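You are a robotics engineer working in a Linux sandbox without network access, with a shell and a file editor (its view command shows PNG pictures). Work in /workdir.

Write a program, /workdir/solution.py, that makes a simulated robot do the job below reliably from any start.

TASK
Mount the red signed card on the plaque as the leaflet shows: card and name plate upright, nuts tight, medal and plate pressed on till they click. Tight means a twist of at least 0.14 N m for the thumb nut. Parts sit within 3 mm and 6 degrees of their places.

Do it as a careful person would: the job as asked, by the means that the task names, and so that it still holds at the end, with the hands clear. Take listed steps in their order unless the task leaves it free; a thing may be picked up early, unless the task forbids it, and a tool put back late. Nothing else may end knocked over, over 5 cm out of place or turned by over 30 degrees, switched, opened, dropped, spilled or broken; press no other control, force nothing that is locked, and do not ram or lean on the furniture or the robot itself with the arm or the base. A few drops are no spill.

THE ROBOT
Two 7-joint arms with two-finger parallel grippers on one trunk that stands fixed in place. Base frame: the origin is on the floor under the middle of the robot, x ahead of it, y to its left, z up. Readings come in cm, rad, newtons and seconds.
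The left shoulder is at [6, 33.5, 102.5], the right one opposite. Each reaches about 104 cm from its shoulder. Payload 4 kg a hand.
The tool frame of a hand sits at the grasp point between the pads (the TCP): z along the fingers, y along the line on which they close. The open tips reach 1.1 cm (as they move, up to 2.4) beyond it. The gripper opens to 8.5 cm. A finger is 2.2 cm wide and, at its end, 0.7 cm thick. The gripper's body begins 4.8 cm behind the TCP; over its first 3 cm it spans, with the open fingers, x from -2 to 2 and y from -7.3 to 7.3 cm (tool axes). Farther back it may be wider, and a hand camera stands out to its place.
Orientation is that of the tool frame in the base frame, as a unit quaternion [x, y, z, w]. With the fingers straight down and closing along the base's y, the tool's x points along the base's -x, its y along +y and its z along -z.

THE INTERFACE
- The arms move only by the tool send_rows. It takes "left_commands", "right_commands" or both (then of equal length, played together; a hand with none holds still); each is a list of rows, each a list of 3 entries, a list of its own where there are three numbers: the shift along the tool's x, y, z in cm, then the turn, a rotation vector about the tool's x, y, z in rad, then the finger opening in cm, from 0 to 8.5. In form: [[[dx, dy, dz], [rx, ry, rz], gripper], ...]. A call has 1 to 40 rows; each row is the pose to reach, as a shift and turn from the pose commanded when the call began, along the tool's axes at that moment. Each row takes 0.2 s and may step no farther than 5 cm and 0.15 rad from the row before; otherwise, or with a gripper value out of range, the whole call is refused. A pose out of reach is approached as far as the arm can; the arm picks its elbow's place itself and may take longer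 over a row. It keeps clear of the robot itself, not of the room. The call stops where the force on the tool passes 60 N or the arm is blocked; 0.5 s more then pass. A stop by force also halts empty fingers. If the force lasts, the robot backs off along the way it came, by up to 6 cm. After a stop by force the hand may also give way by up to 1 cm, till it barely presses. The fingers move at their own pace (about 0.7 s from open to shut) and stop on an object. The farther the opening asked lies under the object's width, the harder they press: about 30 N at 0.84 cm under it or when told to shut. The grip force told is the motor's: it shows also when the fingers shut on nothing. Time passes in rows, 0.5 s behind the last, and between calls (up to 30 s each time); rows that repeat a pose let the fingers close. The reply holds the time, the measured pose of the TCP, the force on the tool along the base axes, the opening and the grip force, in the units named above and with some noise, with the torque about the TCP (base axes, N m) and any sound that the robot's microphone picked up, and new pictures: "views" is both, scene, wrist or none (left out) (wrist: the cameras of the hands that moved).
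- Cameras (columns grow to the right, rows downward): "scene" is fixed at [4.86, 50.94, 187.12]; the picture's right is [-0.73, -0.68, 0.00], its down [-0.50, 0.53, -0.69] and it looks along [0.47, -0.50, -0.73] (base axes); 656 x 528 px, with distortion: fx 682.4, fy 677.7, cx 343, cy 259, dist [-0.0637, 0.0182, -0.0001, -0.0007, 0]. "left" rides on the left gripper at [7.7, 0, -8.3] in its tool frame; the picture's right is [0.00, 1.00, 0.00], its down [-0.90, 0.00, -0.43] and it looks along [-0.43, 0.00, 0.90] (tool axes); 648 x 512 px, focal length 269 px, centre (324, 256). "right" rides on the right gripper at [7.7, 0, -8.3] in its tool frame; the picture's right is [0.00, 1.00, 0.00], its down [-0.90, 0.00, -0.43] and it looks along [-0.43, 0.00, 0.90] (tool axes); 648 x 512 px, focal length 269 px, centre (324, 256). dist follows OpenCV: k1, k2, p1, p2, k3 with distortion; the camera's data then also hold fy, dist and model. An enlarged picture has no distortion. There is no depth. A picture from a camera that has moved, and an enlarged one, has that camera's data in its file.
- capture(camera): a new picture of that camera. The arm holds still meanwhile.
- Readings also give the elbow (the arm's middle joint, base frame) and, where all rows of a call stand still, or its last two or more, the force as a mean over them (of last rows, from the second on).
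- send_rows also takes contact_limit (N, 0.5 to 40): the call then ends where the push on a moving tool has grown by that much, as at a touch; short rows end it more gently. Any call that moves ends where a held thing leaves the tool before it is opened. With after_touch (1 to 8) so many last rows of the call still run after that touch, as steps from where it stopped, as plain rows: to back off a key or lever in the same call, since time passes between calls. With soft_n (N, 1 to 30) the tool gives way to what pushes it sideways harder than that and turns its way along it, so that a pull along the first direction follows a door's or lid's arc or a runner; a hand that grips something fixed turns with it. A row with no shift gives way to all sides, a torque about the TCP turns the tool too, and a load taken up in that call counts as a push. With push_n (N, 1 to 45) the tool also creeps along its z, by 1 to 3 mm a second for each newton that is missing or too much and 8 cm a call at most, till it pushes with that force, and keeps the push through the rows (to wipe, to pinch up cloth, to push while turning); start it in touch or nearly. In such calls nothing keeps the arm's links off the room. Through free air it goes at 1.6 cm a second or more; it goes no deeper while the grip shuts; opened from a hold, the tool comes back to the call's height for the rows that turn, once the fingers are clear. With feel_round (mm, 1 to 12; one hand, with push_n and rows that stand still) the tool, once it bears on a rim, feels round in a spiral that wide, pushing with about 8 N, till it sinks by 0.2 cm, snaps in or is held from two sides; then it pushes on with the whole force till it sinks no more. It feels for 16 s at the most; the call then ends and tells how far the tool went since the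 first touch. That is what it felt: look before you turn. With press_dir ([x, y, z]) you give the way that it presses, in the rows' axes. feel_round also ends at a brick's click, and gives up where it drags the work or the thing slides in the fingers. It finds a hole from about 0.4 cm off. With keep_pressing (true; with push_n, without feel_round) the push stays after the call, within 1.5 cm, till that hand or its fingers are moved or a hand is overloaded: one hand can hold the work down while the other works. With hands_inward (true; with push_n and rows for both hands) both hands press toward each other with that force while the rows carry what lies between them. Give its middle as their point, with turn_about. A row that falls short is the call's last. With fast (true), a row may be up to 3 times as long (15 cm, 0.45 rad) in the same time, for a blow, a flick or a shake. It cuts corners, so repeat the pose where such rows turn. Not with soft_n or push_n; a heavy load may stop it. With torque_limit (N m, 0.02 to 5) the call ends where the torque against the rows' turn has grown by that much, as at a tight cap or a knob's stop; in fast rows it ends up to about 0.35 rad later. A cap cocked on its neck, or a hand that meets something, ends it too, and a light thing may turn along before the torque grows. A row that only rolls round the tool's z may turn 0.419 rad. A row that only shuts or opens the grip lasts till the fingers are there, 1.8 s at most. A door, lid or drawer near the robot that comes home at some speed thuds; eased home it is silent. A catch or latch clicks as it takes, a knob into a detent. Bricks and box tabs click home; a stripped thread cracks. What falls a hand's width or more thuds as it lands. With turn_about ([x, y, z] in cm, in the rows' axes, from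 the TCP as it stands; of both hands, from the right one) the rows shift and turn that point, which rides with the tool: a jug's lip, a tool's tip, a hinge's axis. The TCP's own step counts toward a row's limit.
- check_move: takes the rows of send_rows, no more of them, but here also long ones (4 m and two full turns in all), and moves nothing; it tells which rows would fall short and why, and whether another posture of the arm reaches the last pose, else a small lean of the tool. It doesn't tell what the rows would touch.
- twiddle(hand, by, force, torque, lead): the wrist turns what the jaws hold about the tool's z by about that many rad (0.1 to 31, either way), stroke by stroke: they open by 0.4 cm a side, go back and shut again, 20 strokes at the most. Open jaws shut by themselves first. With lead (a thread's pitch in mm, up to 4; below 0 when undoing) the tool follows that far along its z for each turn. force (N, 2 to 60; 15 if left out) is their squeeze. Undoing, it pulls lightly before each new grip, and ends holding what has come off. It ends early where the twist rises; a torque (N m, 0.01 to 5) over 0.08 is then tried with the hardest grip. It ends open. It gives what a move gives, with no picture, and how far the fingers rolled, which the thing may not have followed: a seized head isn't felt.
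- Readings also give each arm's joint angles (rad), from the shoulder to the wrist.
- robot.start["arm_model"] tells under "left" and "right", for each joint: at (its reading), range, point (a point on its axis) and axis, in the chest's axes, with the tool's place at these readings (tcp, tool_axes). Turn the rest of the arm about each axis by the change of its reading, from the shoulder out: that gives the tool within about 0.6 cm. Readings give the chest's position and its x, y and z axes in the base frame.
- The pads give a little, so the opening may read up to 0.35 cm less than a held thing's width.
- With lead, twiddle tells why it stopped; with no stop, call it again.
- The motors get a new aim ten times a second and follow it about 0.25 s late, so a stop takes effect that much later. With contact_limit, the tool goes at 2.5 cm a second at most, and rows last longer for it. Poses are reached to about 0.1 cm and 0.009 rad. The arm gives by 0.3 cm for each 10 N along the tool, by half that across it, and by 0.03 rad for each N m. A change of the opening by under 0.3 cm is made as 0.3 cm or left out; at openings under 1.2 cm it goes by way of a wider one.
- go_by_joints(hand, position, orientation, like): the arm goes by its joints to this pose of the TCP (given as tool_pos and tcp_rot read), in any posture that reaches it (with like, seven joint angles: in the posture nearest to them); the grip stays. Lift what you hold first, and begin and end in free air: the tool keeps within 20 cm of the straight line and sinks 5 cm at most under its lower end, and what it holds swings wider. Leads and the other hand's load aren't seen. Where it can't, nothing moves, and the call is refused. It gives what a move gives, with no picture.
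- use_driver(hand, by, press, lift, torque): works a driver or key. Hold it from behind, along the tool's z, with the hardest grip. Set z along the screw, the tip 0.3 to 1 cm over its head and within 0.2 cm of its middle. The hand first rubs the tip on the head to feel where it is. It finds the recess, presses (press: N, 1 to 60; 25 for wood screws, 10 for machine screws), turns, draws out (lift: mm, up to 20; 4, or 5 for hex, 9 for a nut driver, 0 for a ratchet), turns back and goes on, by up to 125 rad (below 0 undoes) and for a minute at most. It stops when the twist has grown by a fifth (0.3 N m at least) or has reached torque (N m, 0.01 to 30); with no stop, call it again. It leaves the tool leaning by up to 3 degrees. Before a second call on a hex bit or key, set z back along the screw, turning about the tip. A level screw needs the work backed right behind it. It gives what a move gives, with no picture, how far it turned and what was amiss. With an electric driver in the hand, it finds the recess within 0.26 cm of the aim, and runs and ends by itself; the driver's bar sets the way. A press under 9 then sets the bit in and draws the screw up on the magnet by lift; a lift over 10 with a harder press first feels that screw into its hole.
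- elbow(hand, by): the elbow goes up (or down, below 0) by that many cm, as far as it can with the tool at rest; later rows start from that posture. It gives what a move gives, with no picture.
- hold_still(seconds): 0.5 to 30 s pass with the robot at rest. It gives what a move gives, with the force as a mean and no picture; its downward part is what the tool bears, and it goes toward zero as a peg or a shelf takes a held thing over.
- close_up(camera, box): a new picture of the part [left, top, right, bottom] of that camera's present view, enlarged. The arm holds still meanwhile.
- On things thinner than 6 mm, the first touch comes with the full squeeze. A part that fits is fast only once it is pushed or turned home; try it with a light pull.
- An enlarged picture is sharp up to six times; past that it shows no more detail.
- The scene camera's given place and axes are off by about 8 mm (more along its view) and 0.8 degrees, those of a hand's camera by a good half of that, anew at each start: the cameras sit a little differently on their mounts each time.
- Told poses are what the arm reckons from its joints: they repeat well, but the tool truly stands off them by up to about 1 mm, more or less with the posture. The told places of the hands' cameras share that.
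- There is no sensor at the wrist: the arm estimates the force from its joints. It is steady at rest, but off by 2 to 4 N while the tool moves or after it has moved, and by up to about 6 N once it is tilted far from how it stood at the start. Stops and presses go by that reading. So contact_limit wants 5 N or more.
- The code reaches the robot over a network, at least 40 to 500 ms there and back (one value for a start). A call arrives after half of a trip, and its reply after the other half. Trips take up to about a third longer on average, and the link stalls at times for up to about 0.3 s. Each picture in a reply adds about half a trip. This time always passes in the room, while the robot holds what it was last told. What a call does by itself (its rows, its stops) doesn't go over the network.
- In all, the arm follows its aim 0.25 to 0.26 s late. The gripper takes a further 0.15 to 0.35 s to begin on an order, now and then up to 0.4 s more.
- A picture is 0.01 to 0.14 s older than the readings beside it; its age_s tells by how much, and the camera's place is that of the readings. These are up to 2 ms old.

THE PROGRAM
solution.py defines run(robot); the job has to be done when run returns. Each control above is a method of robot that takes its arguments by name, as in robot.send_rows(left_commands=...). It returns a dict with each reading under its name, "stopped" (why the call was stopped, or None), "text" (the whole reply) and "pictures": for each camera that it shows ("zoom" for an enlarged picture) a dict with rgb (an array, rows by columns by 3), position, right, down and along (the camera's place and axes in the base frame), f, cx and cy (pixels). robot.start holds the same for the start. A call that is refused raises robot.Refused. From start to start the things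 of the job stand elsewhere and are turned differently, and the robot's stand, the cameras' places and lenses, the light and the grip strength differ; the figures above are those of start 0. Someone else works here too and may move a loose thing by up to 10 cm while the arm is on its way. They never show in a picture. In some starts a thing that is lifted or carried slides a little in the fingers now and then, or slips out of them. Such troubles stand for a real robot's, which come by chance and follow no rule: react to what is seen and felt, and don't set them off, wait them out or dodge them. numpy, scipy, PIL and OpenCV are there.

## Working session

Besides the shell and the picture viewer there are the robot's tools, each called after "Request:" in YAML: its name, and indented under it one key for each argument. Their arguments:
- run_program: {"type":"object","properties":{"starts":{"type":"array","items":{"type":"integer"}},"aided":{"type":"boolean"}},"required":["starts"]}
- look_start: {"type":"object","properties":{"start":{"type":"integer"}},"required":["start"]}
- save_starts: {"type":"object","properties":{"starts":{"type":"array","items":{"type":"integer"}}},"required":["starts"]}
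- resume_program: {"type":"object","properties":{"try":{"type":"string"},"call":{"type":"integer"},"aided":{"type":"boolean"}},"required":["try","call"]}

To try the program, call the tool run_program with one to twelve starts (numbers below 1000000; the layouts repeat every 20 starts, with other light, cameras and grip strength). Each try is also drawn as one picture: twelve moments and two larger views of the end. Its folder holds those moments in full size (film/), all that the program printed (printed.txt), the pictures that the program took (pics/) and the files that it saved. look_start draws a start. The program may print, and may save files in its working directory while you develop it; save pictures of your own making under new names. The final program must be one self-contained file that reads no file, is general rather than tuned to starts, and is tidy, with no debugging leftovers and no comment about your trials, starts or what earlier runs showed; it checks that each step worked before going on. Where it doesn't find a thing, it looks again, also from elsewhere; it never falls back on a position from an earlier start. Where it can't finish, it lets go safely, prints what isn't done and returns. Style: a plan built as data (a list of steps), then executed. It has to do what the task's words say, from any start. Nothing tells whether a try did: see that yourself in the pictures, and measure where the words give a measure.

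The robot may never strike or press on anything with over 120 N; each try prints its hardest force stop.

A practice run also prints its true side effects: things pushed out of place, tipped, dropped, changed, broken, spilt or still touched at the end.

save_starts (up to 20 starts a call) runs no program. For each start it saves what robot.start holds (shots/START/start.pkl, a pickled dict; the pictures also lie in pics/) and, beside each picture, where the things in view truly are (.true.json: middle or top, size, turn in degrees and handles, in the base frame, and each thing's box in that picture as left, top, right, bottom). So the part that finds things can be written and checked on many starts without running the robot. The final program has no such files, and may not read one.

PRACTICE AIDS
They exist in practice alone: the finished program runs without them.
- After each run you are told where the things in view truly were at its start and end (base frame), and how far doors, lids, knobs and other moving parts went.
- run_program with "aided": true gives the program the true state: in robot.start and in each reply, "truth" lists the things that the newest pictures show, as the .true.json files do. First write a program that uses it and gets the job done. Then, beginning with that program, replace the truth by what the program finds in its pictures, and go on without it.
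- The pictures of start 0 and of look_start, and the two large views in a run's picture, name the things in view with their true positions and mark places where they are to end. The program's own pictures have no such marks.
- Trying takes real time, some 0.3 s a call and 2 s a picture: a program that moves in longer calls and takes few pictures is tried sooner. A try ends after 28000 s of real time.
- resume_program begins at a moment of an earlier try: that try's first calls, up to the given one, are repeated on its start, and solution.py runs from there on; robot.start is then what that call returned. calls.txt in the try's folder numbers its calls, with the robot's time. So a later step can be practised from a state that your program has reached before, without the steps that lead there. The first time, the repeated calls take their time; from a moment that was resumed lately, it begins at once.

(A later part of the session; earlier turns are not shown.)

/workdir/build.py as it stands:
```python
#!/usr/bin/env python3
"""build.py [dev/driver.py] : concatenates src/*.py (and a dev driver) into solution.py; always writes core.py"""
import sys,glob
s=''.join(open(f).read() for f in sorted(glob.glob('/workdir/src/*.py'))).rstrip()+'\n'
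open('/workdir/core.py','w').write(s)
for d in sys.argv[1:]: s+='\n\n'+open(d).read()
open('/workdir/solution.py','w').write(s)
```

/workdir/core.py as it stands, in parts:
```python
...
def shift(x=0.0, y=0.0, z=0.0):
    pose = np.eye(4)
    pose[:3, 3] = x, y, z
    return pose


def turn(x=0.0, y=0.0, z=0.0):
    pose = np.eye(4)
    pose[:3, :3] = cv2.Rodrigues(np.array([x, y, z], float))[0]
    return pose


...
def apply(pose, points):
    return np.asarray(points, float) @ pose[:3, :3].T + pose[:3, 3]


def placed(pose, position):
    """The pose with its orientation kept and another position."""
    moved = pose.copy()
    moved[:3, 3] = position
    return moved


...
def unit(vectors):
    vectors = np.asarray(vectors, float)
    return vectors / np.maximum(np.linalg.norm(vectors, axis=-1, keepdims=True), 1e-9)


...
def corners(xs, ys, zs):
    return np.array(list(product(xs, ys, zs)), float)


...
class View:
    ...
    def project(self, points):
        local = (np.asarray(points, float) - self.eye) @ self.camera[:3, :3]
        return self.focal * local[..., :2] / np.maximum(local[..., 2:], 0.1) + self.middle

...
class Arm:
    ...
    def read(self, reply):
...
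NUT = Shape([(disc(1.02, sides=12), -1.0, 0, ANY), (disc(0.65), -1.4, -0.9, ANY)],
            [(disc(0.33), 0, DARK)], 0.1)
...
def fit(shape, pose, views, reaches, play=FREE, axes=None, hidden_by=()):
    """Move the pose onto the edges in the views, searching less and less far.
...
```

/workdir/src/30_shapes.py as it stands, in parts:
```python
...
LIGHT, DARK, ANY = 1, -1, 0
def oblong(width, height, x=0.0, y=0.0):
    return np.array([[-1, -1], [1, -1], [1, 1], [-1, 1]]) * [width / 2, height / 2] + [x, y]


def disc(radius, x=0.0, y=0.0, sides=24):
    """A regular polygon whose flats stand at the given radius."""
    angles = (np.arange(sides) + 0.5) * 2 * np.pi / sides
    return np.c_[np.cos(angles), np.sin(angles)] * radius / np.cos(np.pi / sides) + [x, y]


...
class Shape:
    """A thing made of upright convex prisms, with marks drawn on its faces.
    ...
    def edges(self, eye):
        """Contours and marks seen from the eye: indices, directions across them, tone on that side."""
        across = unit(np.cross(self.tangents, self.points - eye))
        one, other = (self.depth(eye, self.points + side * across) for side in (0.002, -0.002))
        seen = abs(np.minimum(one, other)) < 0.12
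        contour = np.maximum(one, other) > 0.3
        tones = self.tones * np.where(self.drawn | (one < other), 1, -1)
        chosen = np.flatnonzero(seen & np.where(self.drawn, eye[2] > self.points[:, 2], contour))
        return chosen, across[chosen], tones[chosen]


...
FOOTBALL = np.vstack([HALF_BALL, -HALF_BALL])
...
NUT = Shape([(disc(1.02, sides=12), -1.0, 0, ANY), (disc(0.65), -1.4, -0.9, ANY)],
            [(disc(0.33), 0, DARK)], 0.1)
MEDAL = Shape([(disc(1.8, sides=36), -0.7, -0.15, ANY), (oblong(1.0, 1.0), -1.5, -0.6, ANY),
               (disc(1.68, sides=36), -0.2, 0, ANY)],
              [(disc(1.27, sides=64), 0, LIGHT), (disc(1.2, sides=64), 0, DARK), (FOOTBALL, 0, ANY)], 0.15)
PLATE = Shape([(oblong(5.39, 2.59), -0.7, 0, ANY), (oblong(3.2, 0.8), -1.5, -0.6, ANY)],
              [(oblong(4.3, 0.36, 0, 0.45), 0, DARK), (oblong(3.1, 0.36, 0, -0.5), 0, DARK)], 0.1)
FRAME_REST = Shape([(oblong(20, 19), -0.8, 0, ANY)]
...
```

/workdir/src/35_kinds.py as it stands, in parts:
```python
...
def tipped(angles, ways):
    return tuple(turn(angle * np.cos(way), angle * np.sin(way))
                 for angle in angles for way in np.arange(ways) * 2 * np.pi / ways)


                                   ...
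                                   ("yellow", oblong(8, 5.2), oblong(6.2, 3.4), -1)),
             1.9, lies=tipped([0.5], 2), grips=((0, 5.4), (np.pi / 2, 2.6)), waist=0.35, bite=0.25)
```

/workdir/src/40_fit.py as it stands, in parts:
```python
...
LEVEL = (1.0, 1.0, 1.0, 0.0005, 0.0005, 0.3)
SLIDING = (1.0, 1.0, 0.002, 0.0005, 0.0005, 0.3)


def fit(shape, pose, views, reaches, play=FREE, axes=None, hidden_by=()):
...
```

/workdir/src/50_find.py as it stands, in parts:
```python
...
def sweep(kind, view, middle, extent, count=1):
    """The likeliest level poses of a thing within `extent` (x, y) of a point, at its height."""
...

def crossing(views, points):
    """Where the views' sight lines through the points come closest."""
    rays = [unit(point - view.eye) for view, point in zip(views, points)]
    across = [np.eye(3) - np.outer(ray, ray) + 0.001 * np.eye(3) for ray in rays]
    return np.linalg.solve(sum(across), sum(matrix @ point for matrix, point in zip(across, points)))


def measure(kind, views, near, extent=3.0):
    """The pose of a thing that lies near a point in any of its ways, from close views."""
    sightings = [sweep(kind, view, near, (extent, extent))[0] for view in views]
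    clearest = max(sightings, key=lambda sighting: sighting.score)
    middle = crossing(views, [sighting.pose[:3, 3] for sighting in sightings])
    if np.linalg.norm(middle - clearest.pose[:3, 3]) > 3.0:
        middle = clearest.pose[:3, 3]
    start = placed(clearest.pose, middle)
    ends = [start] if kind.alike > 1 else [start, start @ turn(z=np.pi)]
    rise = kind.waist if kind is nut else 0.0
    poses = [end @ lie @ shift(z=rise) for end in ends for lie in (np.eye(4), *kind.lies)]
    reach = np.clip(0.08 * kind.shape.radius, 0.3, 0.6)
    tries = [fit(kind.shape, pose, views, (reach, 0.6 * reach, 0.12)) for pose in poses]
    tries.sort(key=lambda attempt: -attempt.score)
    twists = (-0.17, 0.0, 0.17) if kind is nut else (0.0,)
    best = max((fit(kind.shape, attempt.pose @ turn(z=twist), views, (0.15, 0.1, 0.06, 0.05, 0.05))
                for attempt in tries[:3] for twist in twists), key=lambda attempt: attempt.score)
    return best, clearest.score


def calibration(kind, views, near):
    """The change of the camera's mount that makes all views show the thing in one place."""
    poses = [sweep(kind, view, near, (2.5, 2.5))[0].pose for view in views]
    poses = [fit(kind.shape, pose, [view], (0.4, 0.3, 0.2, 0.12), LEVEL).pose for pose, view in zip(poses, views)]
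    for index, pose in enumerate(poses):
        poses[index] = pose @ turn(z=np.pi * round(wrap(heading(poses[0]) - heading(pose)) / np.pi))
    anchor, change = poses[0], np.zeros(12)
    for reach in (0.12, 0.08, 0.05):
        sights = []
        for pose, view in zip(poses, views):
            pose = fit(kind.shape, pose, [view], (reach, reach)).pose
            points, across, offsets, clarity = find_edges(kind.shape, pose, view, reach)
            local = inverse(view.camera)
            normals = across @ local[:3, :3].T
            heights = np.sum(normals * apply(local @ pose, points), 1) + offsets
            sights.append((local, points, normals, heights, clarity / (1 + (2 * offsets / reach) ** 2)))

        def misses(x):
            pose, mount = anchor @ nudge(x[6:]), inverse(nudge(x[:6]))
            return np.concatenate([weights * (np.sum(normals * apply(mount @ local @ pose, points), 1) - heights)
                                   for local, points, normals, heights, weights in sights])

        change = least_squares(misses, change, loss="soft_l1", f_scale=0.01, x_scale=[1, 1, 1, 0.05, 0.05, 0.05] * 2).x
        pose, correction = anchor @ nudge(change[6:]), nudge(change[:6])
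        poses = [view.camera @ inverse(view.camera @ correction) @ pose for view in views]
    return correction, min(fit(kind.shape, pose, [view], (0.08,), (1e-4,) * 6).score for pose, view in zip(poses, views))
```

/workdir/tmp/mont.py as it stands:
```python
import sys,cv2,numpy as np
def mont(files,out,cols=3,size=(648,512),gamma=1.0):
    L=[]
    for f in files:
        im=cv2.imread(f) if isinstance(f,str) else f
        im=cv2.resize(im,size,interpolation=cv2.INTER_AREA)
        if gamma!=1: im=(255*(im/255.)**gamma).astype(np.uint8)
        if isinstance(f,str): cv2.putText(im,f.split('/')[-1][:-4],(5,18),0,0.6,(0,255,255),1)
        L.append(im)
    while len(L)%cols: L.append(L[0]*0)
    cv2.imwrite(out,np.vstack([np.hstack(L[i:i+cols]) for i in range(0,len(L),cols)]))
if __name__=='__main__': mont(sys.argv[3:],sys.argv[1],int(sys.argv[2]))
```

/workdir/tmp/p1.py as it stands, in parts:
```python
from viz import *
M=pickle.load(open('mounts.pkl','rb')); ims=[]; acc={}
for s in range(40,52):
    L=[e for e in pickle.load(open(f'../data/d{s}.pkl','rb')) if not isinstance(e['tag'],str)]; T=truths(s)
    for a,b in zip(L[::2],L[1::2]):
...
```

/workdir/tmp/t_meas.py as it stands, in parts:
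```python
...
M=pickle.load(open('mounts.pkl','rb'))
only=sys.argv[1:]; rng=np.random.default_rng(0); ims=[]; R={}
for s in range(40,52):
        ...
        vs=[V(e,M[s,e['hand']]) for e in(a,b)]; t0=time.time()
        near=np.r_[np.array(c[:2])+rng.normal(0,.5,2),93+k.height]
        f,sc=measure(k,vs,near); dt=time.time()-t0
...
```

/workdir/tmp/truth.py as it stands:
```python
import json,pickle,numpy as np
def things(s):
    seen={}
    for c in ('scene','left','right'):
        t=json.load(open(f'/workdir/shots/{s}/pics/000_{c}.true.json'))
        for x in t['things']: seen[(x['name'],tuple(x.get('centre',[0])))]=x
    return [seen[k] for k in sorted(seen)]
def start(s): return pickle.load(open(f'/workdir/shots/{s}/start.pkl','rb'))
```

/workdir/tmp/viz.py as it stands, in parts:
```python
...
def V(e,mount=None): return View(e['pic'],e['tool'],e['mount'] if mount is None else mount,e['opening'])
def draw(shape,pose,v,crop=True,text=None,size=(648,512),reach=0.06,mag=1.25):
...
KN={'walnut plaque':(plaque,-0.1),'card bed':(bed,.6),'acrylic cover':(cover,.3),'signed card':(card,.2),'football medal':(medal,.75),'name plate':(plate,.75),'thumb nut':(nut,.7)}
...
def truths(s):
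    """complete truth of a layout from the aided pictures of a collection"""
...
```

View /workdir/tmp/a.png

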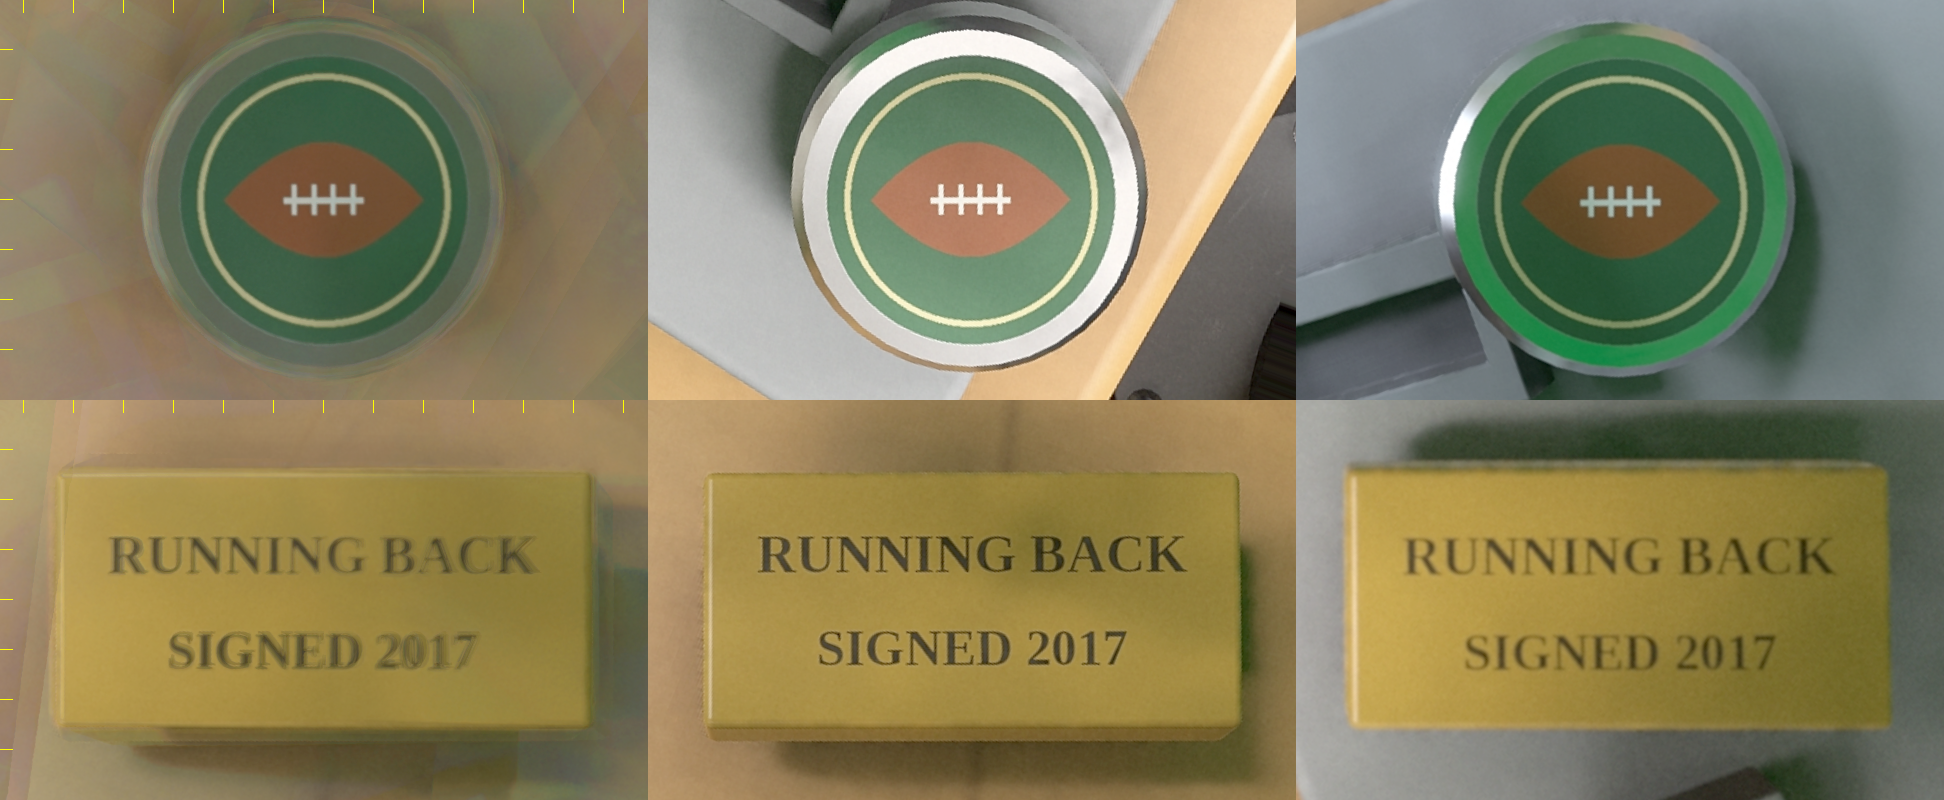

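```bash
cd /workdir && python - <<'E'
import re
p='src/30_shapes.py'; s=open(p).read()
s=s.replace("chosen = np.flatnonzero(seen & np.where(self.drawn, eye[2] > self.points[:, 2], contour))","chosen = np.flatnonzero(seen & (self.drawn | contour))")
s=s.replace("[(disc(0.33), 0, DARK)], 0.1)","[(disc(0.33), 0, DARK), (disc(0.33), -1.4, DARK)], 0.1)")
s=s.replace("""PLATE = Shape([(oblong(5.39, 2.59), -0.7, 0, ANY), (oblong(3.2, 0.8), -1.5, -0.6, ANY)],
              [(oblong(4.3, 0.36, 0, 0.45), 0, DARK), (oblong(3.1, 0.36, 0, -0.5), 0, DARK)], 0.1)""","""PLATE = Shape([(oblong(5.4, 2.6), -0.63, -0.07, ANY), (oblong(5.26, 2.46), -0.7, 0, ANY),
               (oblong(3.2, 0.8), -1.5, -0.6, ANY)],
              [(oblong(4.28, 0.36, 0, 0.45), 0, DARK), (oblong(3.08, 0.36, 0, -0.51), 0, DARK)], 0.1)
LONG_LINE_ENDS = [corners(np.linspace(side * 1.65, side * 2.1, 12), np.linspace(0.33, 0.6, 6), (0,))
                  for side in (-1, 1)]""")
s=s.replace("""[(disc(1.27, sides=64), 0, LIGHT), (disc(1.2, sides=64), 0, DARK), (FOOTBALL, 0, ANY)], 0.15)""","""[(disc(1.27, sides=64), 0, LIGHT), (disc(1.2, sides=64), 0, DARK), (FOOTBALL, 0, ANY)], 0.15)""")
open(p,'w').write(s)
p='src/50_find.py'; s=open(p).read()
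a=s.index('def measure('); b=s.index('def calibration(')
s=s[:a]+'''def lettering(pose, views):
    """How much print the plate shows where the ends of its long upper line belong."""
    patches = [cv2.remap(view.smooth, view.project(apply(pose, points))[None].astype(np.float32), None,
                         cv2.INTER_LINEAR).sum(2) for view in views for points in LONG_LINE_ENDS]
    return sum(patch.std() / (patch.mean() + 30) for patch in patches)


def measure(kind, views, near, extent=3.0):
    """The pose of a thing that lies near a point in any of its ways, and how well its colours match."""
    sightings = [sweep(kind, view, near, (extent, extent))[0] for view in views]
    clearest, view = max(zip(sightings, views), key=lambda pair: pair[0].score)
    spot = clearest.pose[:3, 3]
    middles = [crossing(views, [sighting.pose[:3, 3] for sighting in sightings])]
    if np.linalg.norm(middles[0] - spot) > 3.5:
        middles = [spot]
    if kind.shape.radius < 4:
        sight = (spot - view.eye) / (spot - view.eye)[2]
        middles += [spot + sight * (middles[0][2] + lift - spot[2]) for lift in (-0.7, 0.0, 0.7)]
    ends = (0.0,) if kind.alike > 1 else (0.0, np.pi)
    poses = [placed(clearest.pose, middle) @ turn(z=end) @ lie @ shift(z=kind.waist if kind is nut else 0.0)
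             for middle in middles for end in ends for lie in (np.eye(4), *kind.lies)]
    reach = np.clip(0.08 * kind.shape.radius, 0.3, 0.6)
    tries = [fit(kind.shape, pose, views, (reach, 0.6 * reach, 0.12)) for pose in poses]
    tries.sort(key=lambda attempt: -attempt.score)
    twists = (-0.17, 0.0, 0.17) if kind is nut else (0.0,)
    best = max((fit(kind.shape, attempt.pose @ turn(z=twist), views, (0.15, 0.1, 0.06, 0.05, 0.05))
                for attempt in tries[:5] for twist in twists), key=lambda attempt: attempt.score)
    if kind is plate and lettering(best.pose @ turn(z=np.pi), views) > lettering(best.pose, views):
        best = fit(kind.shape, best.pose @ turn(z=np.pi), views, (0.15, 0.1, 0.06, 0.05, 0.05))
    return best, clearest.score


'''+s[b:]
open(p,'w').write(s)
p='src/35_kinds.py'; s=open(p).read()
s=s.replace("lies=tipped([0.5], 2), grips=((0, 5.4)","lies=tipped([0.25, 0.55], 2) + (turn(y=0.35), turn(y=-0.35)), grips=((0, 5.4)")
open(p,'w').write(s)
E
./build.py && cd tmp && sed -i 's/        bad=np/        if k is plate: print(s,"letter %.2f %.2f"%(lettering(f.pose,vs),lettering(f.pose@turn(z=np.pi),vs)),"%.2f"%f.score,mid-c,"%.1f %.1f"%(yaw,tl-t["tilt"]))\n        bad=np/' t_meas.py && python t_meas.py nut plate medal
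```

```text
40 letter 1.19 0.08 0.57 [-0.064 -0.009  0.09 ] -0.0 1.4
41 letter 1.00 0.12 0.52 [-0.084  0.02   0.085] 0.4 1.3
42 letter 1.12 0.04 0.52 [-0.063  0.044  0.128] 0.4 2.7
43 thumb nut 0.63 0.61 [-0.051  0.029 -0.377] yaw -13.7 tilt 0/180
43 letter 1.20 0.09 0.62 [ 0.052  0.066 -0.027] 0.2 3.5
44 letter 0.88 0.08 0.56 [-0.033 -0.005 -0.02 ] -0.5 1.8
45 letter 1.12 0.05 0.57 [-0.007 -0.     0.006] 0.1 1.8
46 letter 1.29 0.15 0.55 [-0.006  0.099  0.   ] 0.3 5.5
46 name plate 0.55 0.40 [-0.006  0.099  0.   ] yaw 0.3 tilt 5/0
47 letter 0.92 0.05 0.50 [-0.01  -0.008 -0.056] -0.6 -0.7
48 letter 1.08 0.14 0.53 [-0.045 -0.035 -0.034] 0.4 0.6
49 letter 1.22 0.10 0.60 [-0.059 -0.025  0.066] -0.5 1.2
50 letter 1.05 0.10 0.55 [ 0.039 -0.071  0.061] 0.0 1.7
51 letter 1.13 0.08 0.58 [-0.074 -0.035  0.03 ] -0.4 1.3
thumb nut 48 score [0.534 0.624 0.63  0.642] sweep [0.353 0.357 0.363 0.377] med err [  0.009  -0.025   0.011 -13.84 ] t 3.4
walnut plaque 24 score [0.376 0.396 0.409 0.441] sweep [0.527 0.544 0.544 0.548] med err [-0.01  -0.012 -0.045  0.177] t 0.8
football medal 12 score [0.669 0.75  0.762 0.779] sweep [0.295 0.316 0.464 0.52 ] med err [-0.043 -0.013  0.067 -0.152] t 1.9
name plate 12 score [0.504 0.519 0.52  0.526] sweep [0.403 0.511 0.528 0.532] med err [-0.039 -0.007  0.018  0.05 ] t 4.4
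```

View /workdir/tmp/a.png

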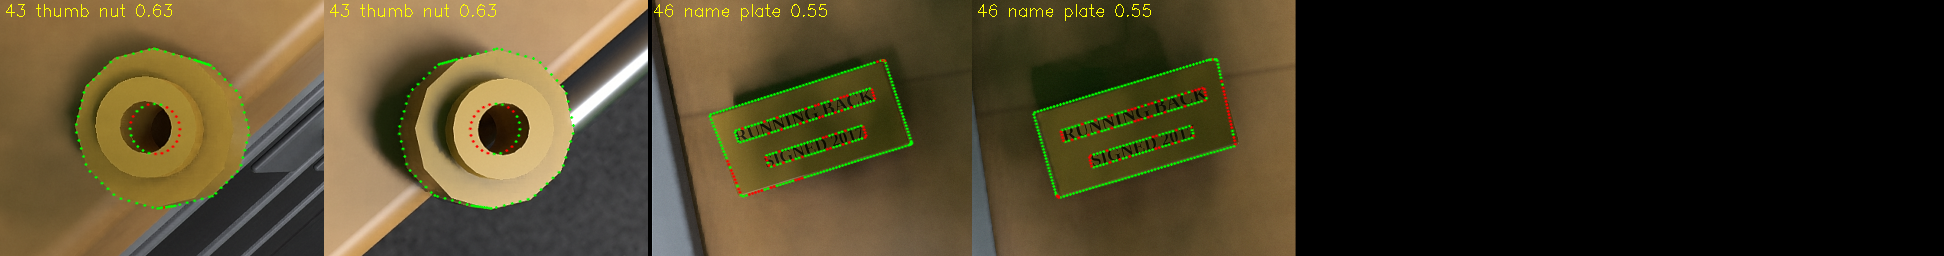

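```bash
cd /workdir/tmp && cat > p2.py <<'E'
from viz import *
M=pickle.load(open('mounts.pkl','rb')); s=43; ims=[]
L=[e for e in pickle.load(open(f'../data/d{s}.pkl','rb')) if not isinstance(e['tag'],str)]; T=truths(s)
for a,b in zip(L[::2],L[1::2]):
    n,c=a['tag']; k,dz=KN[n]
    t=min(T,key=lambda t:np.linalg.norm(np.subtract(t['centre'],c)))
    if t['tilt']!=180: continue
    vs=[V(e,M[s,e['hand']]) for e in(a,b)]; print(t,[v.eye for v in vs])
    for tw in(0,.17,-.17):
        f=fit(NUT,shift(*c)@turn(x=np.pi)@turn(z=tw)@shift(z=.7),vs,(.15,.1,.06,.05,.05)); print(f.score,f.pose[:3,3],f.pose[:3,2])
    ims+=[draw(NUT,f.pose,v) for v in vs]
mont(ims,'b.png',2)
E
python p2.py
```

```text
{'name': 'thumb nut', 'centre': [46.0, -1.0, 93.7], 'size': [2.1, 2.1, 1.4], 'yaw': 107.0, 'tilt': 180, 'foot_top_z': [93.0, 94.4], 'box': [503, 251, 526, 270]} [array([ 42.538,  -4.141, 110.38 ]), array([ 48.878,   2.989, 110.36 ])]
0.6005993480891941 [45.945 -0.967 93.023] [-0.005  0.006 -1.   ]
0.5987500363161087 [45.94  -0.961 93.024] [-0.009  0.012 -1.   ]
0.6020945913212644 [45.945 -0.967 93.023] [-0.004  0.006 -1.   ]
```

View /workdir/tmp/b.png

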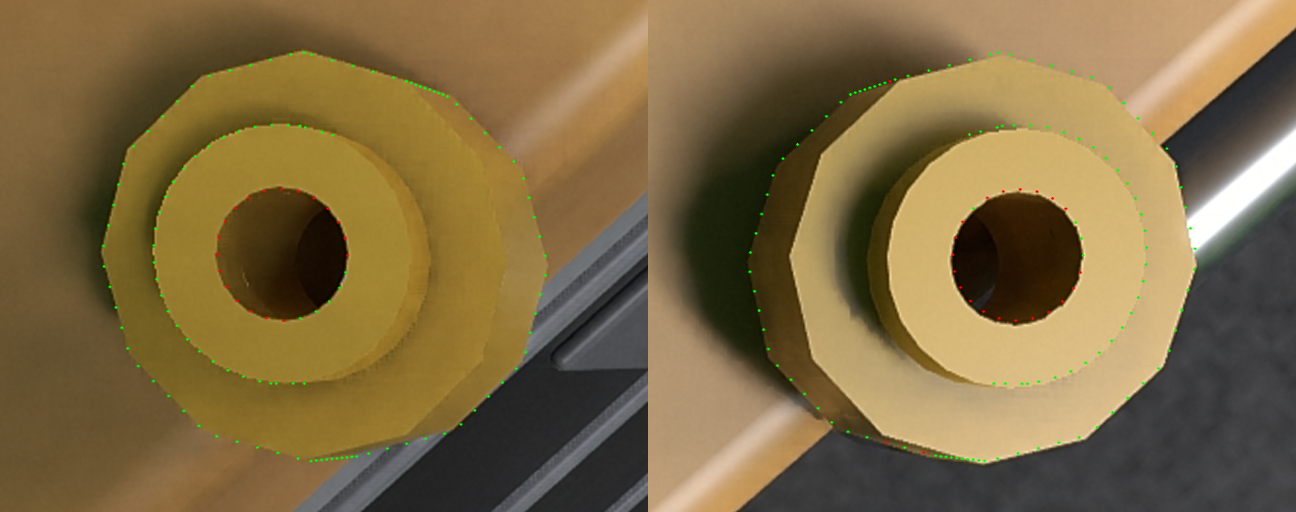

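```bash
cd /workdir && sed -i 's/(disc(0.33), -1.4, DARK)\], 0.1)/(disc(0.33)[::-1], -1.4, DARK), (disc(0.65), -1.4, ANY)], 0.1)/' src/30_shapes.py && ./build.py && cd tmp && python t_meas.py nut; python - <<'E'
from viz import *
for s in range(20):
    T=truths(40+s); g=lambda n:[t for t in T if t['name']==n]
    P=g('walnut plaque')[0]; f=lambda t:'(%.0f,%.0f %d°/%d)'%(*t['centre'][:2],t['yaw'],t['tilt'])
    lf=g('card plaque leaflet')
    print(s,'P',f(P),'L%.0f,%.0f'%(lf[0]['centre'][0]-9.65,lf[0]['centre'][1]) if lf else '','bed',*map(f,g('card bed')),'cov',*map(f,g('acrylic cover')),'cards',*map(f,g('signed card')),'med',*map(f,g('football medal')),'pl',*map(f,g('name plate')),'nuts',*map(f,g('thumb nut')))
E
```

```text
42 thumb nut 0.34 0.34 [-0.015 -0.264  0.811] yaw -1.2 tilt 84/90
43 thumb nut 0.39 0.39 [-0.039  0.373  0.09 ] yaw 2.9 tilt 91/90
thumb nut 48 score [0.34  0.391 0.534 0.626] sweep [0.34  0.351 0.361 0.378] med err [  0.005  -0.025   0.019 -13.982] t 3.6
walnut plaque 24 score [0.376 0.396 0.409 0.441] sweep [0.534 0.542 0.546 0.557] med err [-0.01  -0.012 -0.045  0.177] t 0.8
0 P (57,-8 -89°/0) L67,-4 bed (56,10 -90°/0) cov (56,20 -90°/0) cards (56,-24 -89°/0) (56,-34 -89°/0) med (43,-23 -150°/9) pl (47,-45 6°/0) nuts (44,27 -90°/0) (44,8 -44°/15) (44,1 -173°/0) (61,27 81°/0)
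1 P (40,-14 -97°/0) L51,-5 bed (42,5 -90°/0) cov (42,15 -90°/0) cards (42,-30 -90°/0) (42,-41 -90°/0) med (32,-30 -90°/0) pl (41,-49 30°/0) nuts (28,12 121°/0) (29,17 -145°/50) (32,-1 92°/16) (32,8 -90°/0)
2 P (50,-8 -99°/0) L61,5 bed (52,10 -90°/0) cov (52,20 -90°/0) cards (51,-38 -95°/0) (52,-28 -95°/0) med (41,-34 65°/26) pl (39,-44 -22°/0) nuts (38,17 119°/0) (38,25 -2°/0) (38,8 -90°/90) (42,27 0°/90)
3 P (59,-15 -174°/0) L71,-9 bed (61,1 -94°/0) cov (62,12 -94°/0) cards (61,-35 -88°/0) (62,-45 -88°/0) med (49,-33 -141°/0) pl (49,-40 102°/0) nuts (46,-1 107°/180) (49,15 96°/90) (52,5 -94°/0) (56,22 7°/0)
4 P (44,6 -86°/0) L57,12 bed (46,25 -90°/0) cov (46,35 -90°/0) cards (48,-21 -91°/0) (48,-11 -91°/0) med (38,-29 2°/0) pl (38,-16 -21°/0) nuts (33,25 167°/0) (33,41 83°/0) (36,18 -81°/0) (47,42 -8°/0)
5 P (45,7 -89°/0) L56,10 bed (46,25 -90°/0) cov (46,35 -90°/0) cards (46,-12 -87°/0) (47,-23 -87°/0) med (57,-22 173°/0) pl (34,-20 -166°/0) nuts (34,27 -28°/18) (36,39 74°/0) (37,22 -90°/0) (46,42 -109°/0)
6 P (44,-4 -91°/0) L57,3 bed (47,17 -89°/0) cov (47,28 -89°/0) cards (49,-30 -90°/0) (49,-20 -90°/0) med (53,-38 -115°/0) pl (44,-40 -82°/0) nuts (33,29 -80°/0) (37,24 -89°/0) (37,20 -89°/0) (37,14 -89°/0)
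7 P (50,7 -92°/0) L61,10 bed (52,25 -90°/0) cov (52,35 -90°/0) cards (53,-15 -89°/0) (53,-26 -89°/0) med (39,-32 -135°/3) pl (39,-24 6°/23) nuts (39,42 171°/0) (42,28 -90°/0) (42,20 74°/0) (56,42 164°/0)
8 P (40,-3 -96°/0) L51,1 bed (42,15 -89°/0) cov (42,25 -89°/0) cards (43,-31 -90°/0) (43,-21 -90°/0) med (31,-40 61°/0) pl (53,-25 100°/0) nuts (28,18 -89°/90) (32,22 -89°/0) (32,12 -89°/0) (41,32 166°/0)
9 P (49,-14 -91°/0) L61,-9 bed (52,5 -90°/0) cov (52,15 -90°/0) cards (52,-41 -95°/0) (53,-30 -95°/0) med (44,-51 0°/0) pl (44,-34 -16°/0) nuts (41,8 21°/0) (42,2 127°/0) (55,-1 164°/0) (58,22 -45°/0)
10 P (55,6 96°/0) L66,11 bed (56,24 -86°/0) cov (56,34 -86°/0) cards (57,-23 -88°/0) (56,-13 -88°/0) med (67,-21 -35°/0) pl (59,-31 -140°/0) nuts (43,31 -75°/90) (46,26 -86°/0) (47,21 -86°/0) (64,42 -75°/0)
11 P (46,3 -86°/0) L56,6 bed (46,20 -90°/0) cov (46,30 -90°/0) cards (46,-26 -91°/0) (47,-15 -91°/0) med (47,-34 -77°/0) pl (40,-35 42°/0) nuts (33,17 82°/0) (35,24 -19°/0) (38,37 -121°/0) (58,36 151°/0)
12 P (39,-7 -4°/0) L51,-4 bed (42,10 -90°/0) cov (42,20 -90°/0) cards (41,-25 -89°/0) (41,-35 -89°/0) med (28,-22 73°/0) pl (52,-38 73°/0) nuts (29,10 -18°/18) (31,25 152°/0) (32,20 12°/0) (52,22 -156°/0)
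13 P (50,-2 -95°/0) L61,1 bed (52,15 -90°/0) cov (52,25 -90°/0) cards (51,-32 -91°/0) (52,-22 -91°/0) med (41,-25 148°/0) pl (62,-34 99°/0) nuts (38,22 174°/0) (39,30 -78°/16) (42,12 -90°/0) (42,22 -90°/0)
14 P (36,0 -3°/0) L52,7 bed (42,20 -90°/0) cov (42,30 -90°/0) cards (44,-16 -90°/0) (44,-26 -90°/0) med (46,-36 -49°/0) pl (35,-33 -173°/34) nuts (31,14 -21°/0) (31,32 -90°/0) (41,37 8°/0) (45,12 90°/0)
15 P (59,-4 -91°/0) L70,-1 bed (62,15 -90°/0) cov (62,25 -90°/0) cards (62,-21 -90°/0) (62,-31 -90°/0) med (50,-22 -99°/11) pl (63,-41 -36°/0) nuts (49,11 -83°/17) (51,24 -63°/0) (51,32 55°/0) (56,8 81°/0)
16 P (51,4 -93°/0) L61,6 bed (52,20 -90°/0) cov (52,30 -90°/0) cards (52,-30 -92°/0) (53,-20 -92°/0) med (40,-18 -134°/0) pl (39,-33 4°/7) nuts (38,31 -81°/90) (42,18 -90°/0) (46,37 -84°/0) (54,37 147°/0)
17 P (38,2 173°/0) L51,4 bed (40,19 -92°/0) cov (40,29 -92°/0) cards (43,-28 -92°/0) (43,-18 -92°/0) med (29,-13 -67°/4) pl (31,-33 152°/28) nuts (30,27 -92°/0) (30,32 -92°/0) (36,37 120°/0) (55,31 69°/0)
18 P (46,-10 86°/0) L61,-6 bed (52,10 -90°/0) cov (52,20 -90°/0) cards (53,-26 -87°/0) (53,-36 -87°/0) med (38,-27 21°/26) pl (56,-44 -137°/34) nuts (41,16 108°/0) (42,27 16°/0) (42,12 -8°/0) (46,4 96°/0)
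19 P (52,1 -93°/0)  bed (57,20 -90°/0) cov (57,30 -90°/0) cards (58,-26 -90°/0) (58,-16 -90°/0) med (50,-16 -145°/26) pl (59,-35 135°/0) nuts (43,14 74°/0) (43,24 -117°/0) (44,36 -84°/0) (47,33 -90°/0)
```

```bash
cd /workdir && python - <<'E'
p='src/50_find.py'; s=open(p).read()
a=s.index('def crossing('); b=s.index('def lettering(')
s=s[:a]+s[b:]
a=s.index('def measure('); b=s.index('def calibration(')
s=s[:a]+'''def best_fits(shape, poses, views, reaches, count):
    return sorted((fit(shape, pose, views, reaches) for pose in poses), key=lambda found: -found.score)[:count]


def measure(kind, views, near, extent=3.0):
    """The pose of a thing that lies near a point in any of its ways, and how well its colours match."""
    shape, colour, poses = kind.shape, 0.0, []
    reach = np.clip(0.08 * shape.radius, 0.35, 0.6)
    for view in views:
        sighting = sweep(kind, view, near, (extent, extent))[0]
        colour = max(colour, sighting.score)
        guesses = [sighting.pose @ turn(z=end) @ lie @ shift(z=kind.waist if kind is nut else 0.0)
                   for end in ((0.0,) if kind.alike > 1 else (0.0, np.pi)) for lie in (np.eye(4), *kind.lies)]
        for found in best_fits(shape, guesses, [view], (reach, 0.7 * reach, 0.4 * reach, 0.1), 3):
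            sight = unit(found.pose[:3, 3] - view.eye)
            poses += [shift(*sight * depth) @ found.pose for depth in (-1.6, -0.8, 0.0, 0.8, 1.6)]
    poses = [found.pose @ turn(z=twist) for found in best_fits(shape, poses, views, (reach, 0.6 * reach, 0.12), 4)
             for twist in ((-0.17, 0.0, 0.17) if kind is nut else (0.0,))]
    best = best_fits(shape, poses, views, FINE, 1)[0]
    if kind is plate and lettering(best.pose @ turn(z=np.pi), views) > lettering(best.pose, views):
        best = fit(shape, best.pose @ turn(z=np.pi), views, FINE)
    return best, colour


'''+s[b:]
open(p,'w').write(s)
p='src/40_fit.py'; s=open(p).read()
s=s.replace("SLIDING = (1.0, 1.0, 0.002, 0.0005, 0.0005, 0.3)\n","SLIDING = (1.0, 1.0, 0.002, 0.0005, 0.0005, 0.3)\nFINE = (0.15, 0.1, 0.06, 0.05, 0.05)\n")
open(p,'w').write(s)
E
./build.py && cd tmp && sed -i '/letter %/d; s/rng=np.random.default_rng(0)/import os; rng=np.random.default_rng(int(os.environ.get("S",0)))/; s/93+k.height\]/93+k.height+rng.uniform(-1,1)*float(os.environ.get("H",0))]/' t_meas.py && (S=1 H=1.5 python t_meas.py > o1.txt & python t_meas.py > o0.txt; wait; cat o0.txt o1.txt)
```

```text
46 name plate 0.55 0.40 [-0.006  0.098  0.001] yaw 0.3 tilt 5/0
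48 name plate 0.51 0.51 [-0.115 -0.19  -0.364] yaw 0.3 tilt 8/0
card bed 12 score [0.344 0.382 0.396 0.404] sweep [0.649 0.652 0.657 0.657] med err [ 0.008 -0.037 -0.069  0.017] t 2.4
acrylic cover 12 score [0.505 0.532 0.547 0.561] sweep [0.47  0.473 0.488 0.513] med err [ 0.015 -0.033  0.002  0.015] t 3.7
thumb nut 48 score [0.388 0.534 0.625 0.637] sweep [0.346 0.348 0.356 0.384] med err [  0.004  -0.025   0.014 -14.009] t 2.1
walnut plaque 24 score [0.376 0.396 0.409 0.441] sweep [0.54  0.545 0.547 0.548] med err [-0.01  -0.012 -0.045  0.177] t 2.2
signed card 12 score [0.672 0.673 0.717 0.736] sweep [0.72  0.756 0.761 0.761] med err [-0.028  0.018 -0.01   0.223] t 2.4
football medal 12 score [0.67  0.75  0.762 0.779] sweep [0.292 0.305 0.462 0.52 ] med err [-0.043 -0.013  0.067 -0.151] t 2.3
name plate 12 score [0.504 0.51  0.519 0.52 ] sweep [0.401 0.507 0.534 0.535] med err [-0.046 -0.007  0.018  0.05 ] t 3.5
46 name plate 0.55 0.32 [-0.006  0.098  0.   ] yaw 0.3 tilt 5/0
48 name plate 0.51 0.55 [-0.115 -0.19  -0.364] yaw 0.3 tilt 8/0
card bed 12 score [0.343 0.382 0.396 0.404] sweep [0.529 0.562 0.573 0.586] med err [ 0.008 -0.037 -0.069  0.016] t 2.7
acrylic cover 12 score [0.505 0.532 0.547 0.561] sweep [0.348 0.389 0.394 0.405] med err [ 0.015 -0.033  0.002  0.015] t 3.7
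thumb nut 48 score [0.529 0.627 0.636 0.692] sweep [0.348 0.365 0.374 0.383] med err [  0.009  -0.025   0.014 -14.006] t 2.1
walnut plaque 24 score [0.375 0.396 0.409 0.441] sweep [0.447 0.447 0.448 0.464] med err [-0.01  -0.012 -0.045  0.177] t 2.2
signed card 12 score [0.672 0.673 0.717 0.736] sweep [0.639 0.644 0.649 0.675] med err [-0.028  0.018 -0.01   0.224] t 2.4
football medal 12 score [0.67  0.75  0.762 0.779] sweep [0.294 0.327 0.405 0.454] med err [-0.043 -0.013  0.067 -0.151] t 2.2
name plate 12 score [0.488 0.51  0.519 0.52 ] sweep [0.32  0.503 0.55  0.566] med err [-0.061 -0.007  0.018  0.05 ] t 3.5
```

```bash
cd /workdir; ls runs; ls runs/007_start0/pics | grep png | tr '\n' ' '; cat runs/007_start0/printed.txt | cut -c1-200 | tail -30; python tmp/mont.py tmp/a.png 4 $(ls runs/007_start0/pics/*.png | tail -8)
```

```text
002_start0
003_start0
004_start0
005_start0
006_start0
007_start0
008_start0
009_start0
010_start22
010_start23
010_start30
010_start37
011_start40
011_start41
011_start42
011_start43
011_start44
011_start45
011_start46
011_start47
011_start48
011_start49
011_start50
011_start51
000_left.png 000_right.png 000_scene.png 014_zoom.png 019_zoom.png 024_zoom.png 034_zoom.png 039_zoom.png 044_zoom.png 053_zoom.png 058_zoom.png 063_zoom.png 071_zoom.png 075_zoom.png 079_zoom.png 082_zoom.png 085_zoom.png 088_zoom.png bed grip 20.2 [56.58  9.87 96.76] q7 2.777 op 7.0 17.4 F [ 0.9 -0.9 -0.1] [0.17, 0.05, 0.03] ["left joints allow a turn about the tool's z of: [0.873, -6.283]"]
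bed down 28.9 [56.5  -4.15 99.36] q7 2.541 op 7.0 17.3 F [ 0.6  0.8 -0.2] [-0.14, -0.11, -0.03] ["left joints allow a turn about the tool's z of: [0.524, -5.934]", "stopped in row 8 (left hand): the f
bed open 31.1 [56.44 -4.19 99.35] q7 2.539 op 8.52 0.0 F [-0.2 -0.2 -0.8] [-0.01, -0.15, 0.02] ["left joints allow a turn about the tool's z of: [0.524, -5.934]"]
card grip 44.5 [ 55.92 -34.47  96.84] q7 2.7 op 6.36 18.0 F [-2.5  0.1  1.7] [-0.01, -0.37, -0.01] ["right joints allow a turn about the tool's z of: [6.283, -0.698]"]
card down 53.3 [ 56.65  -7.65 100.6 ] q7 2.124 op 6.36 17.8 F [-3.6  3.  -0.2] [-0.37, -0.57, 0.18] ['right hand out of reach, approached as far as the arm can: row 4 (row 4: joint 1 at its end (1 is 
card open 55.7 [ 56.64  -7.65 100.59] q7 2.124 op 7.68 0.1 F [-3.4  2.9  0. ] [-0.35, -0.53, 0.18] ["right joints allow a turn about the tool's z of: [5.061, -0.873]"]
cover grip 66.5 [56.53 20.16 96.66] q7 2.971 op 7.0 17.7 F [ 0.1 -0.1  3.8] [0.14, -0.02, 0.11] ["left joints allow a turn about the tool's z of: [0.873, -6.283]"]
cover down 77.2 [56.46 -4.11 98.28] q7 2.539 op 7.0 17.6 F [ 0.2 -0.4  0.7] [0.09, 0.04, 0.19] ["left joints allow a turn about the tool's z of: [0.524, -5.934]", "stopped in row 15 (left hand): the f
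cover open 79.5 [56.46 -4.11 98.27] q7 2.539 op 8.52 0.0 F [ 0.1 -0.6  0.2] [0.08, 0.07, 0.14] ["left joints allow a turn about the tool's z of: [0.524, -5.934]"]
nut grip 88.5 [44.11  0.69 95.79] q7 2.381 op 2.08 17.7 F [-0.1 -1.2 -1.4] [0.11, -0.05, -0.04] ["left joints allow a turn about the tool's z of: [1.571, -6.283]"]
nut down 97.5 [ 50.68  -6.57 100.44] q7 1.026 op 2.08 17.4 F [-0.7 -0.5  0.3] [0.19, -0.36, 0.21] ["left joints allow a turn about the tool's z of: [2.269, -4.363]", "stopped in row 8 (left hand): the
tw 159.0 [ 50.65  -6.48 100.11] q7 2.56 op 3.24 0.1 F [-0.9 -1.4  0.1] [0.19, -0.35, 0.04] ['fingers rolled: 14.486', 'strokes: 6']
tw 234.1 [50.66 -6.47 99.96] q7 1.559 op 3.08 0.1 F [-1.1  0.5 -0.3] [-0.03, -0.31, 0.04] ['fingers rolled: 12.06', 'strokes: 7', 'stopped: the twist at the wrist rose to the torque asked for']
tw 250.4 [50.71 -6.44 99.97] q7 1.857 op 3.16 0.1 F [-1.2  1.8  0.5] [-0.26, -0.3, -0.07] ['fingers rolled: 0.977', 'strokes: 2', 'stopped: the twist at the wrist rose to the torque asked for']
tw 264.6 [50.7  -6.45 99.97] q7 2.311 op 2.96 0.1 F [ 0.9 -1.4 -0.7] [0.3, -0.1, 0.01] ['fingers rolled: 0.297', 'strokes: 2', 'stopped: the twist at the wrist rose to the torque asked for']
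```

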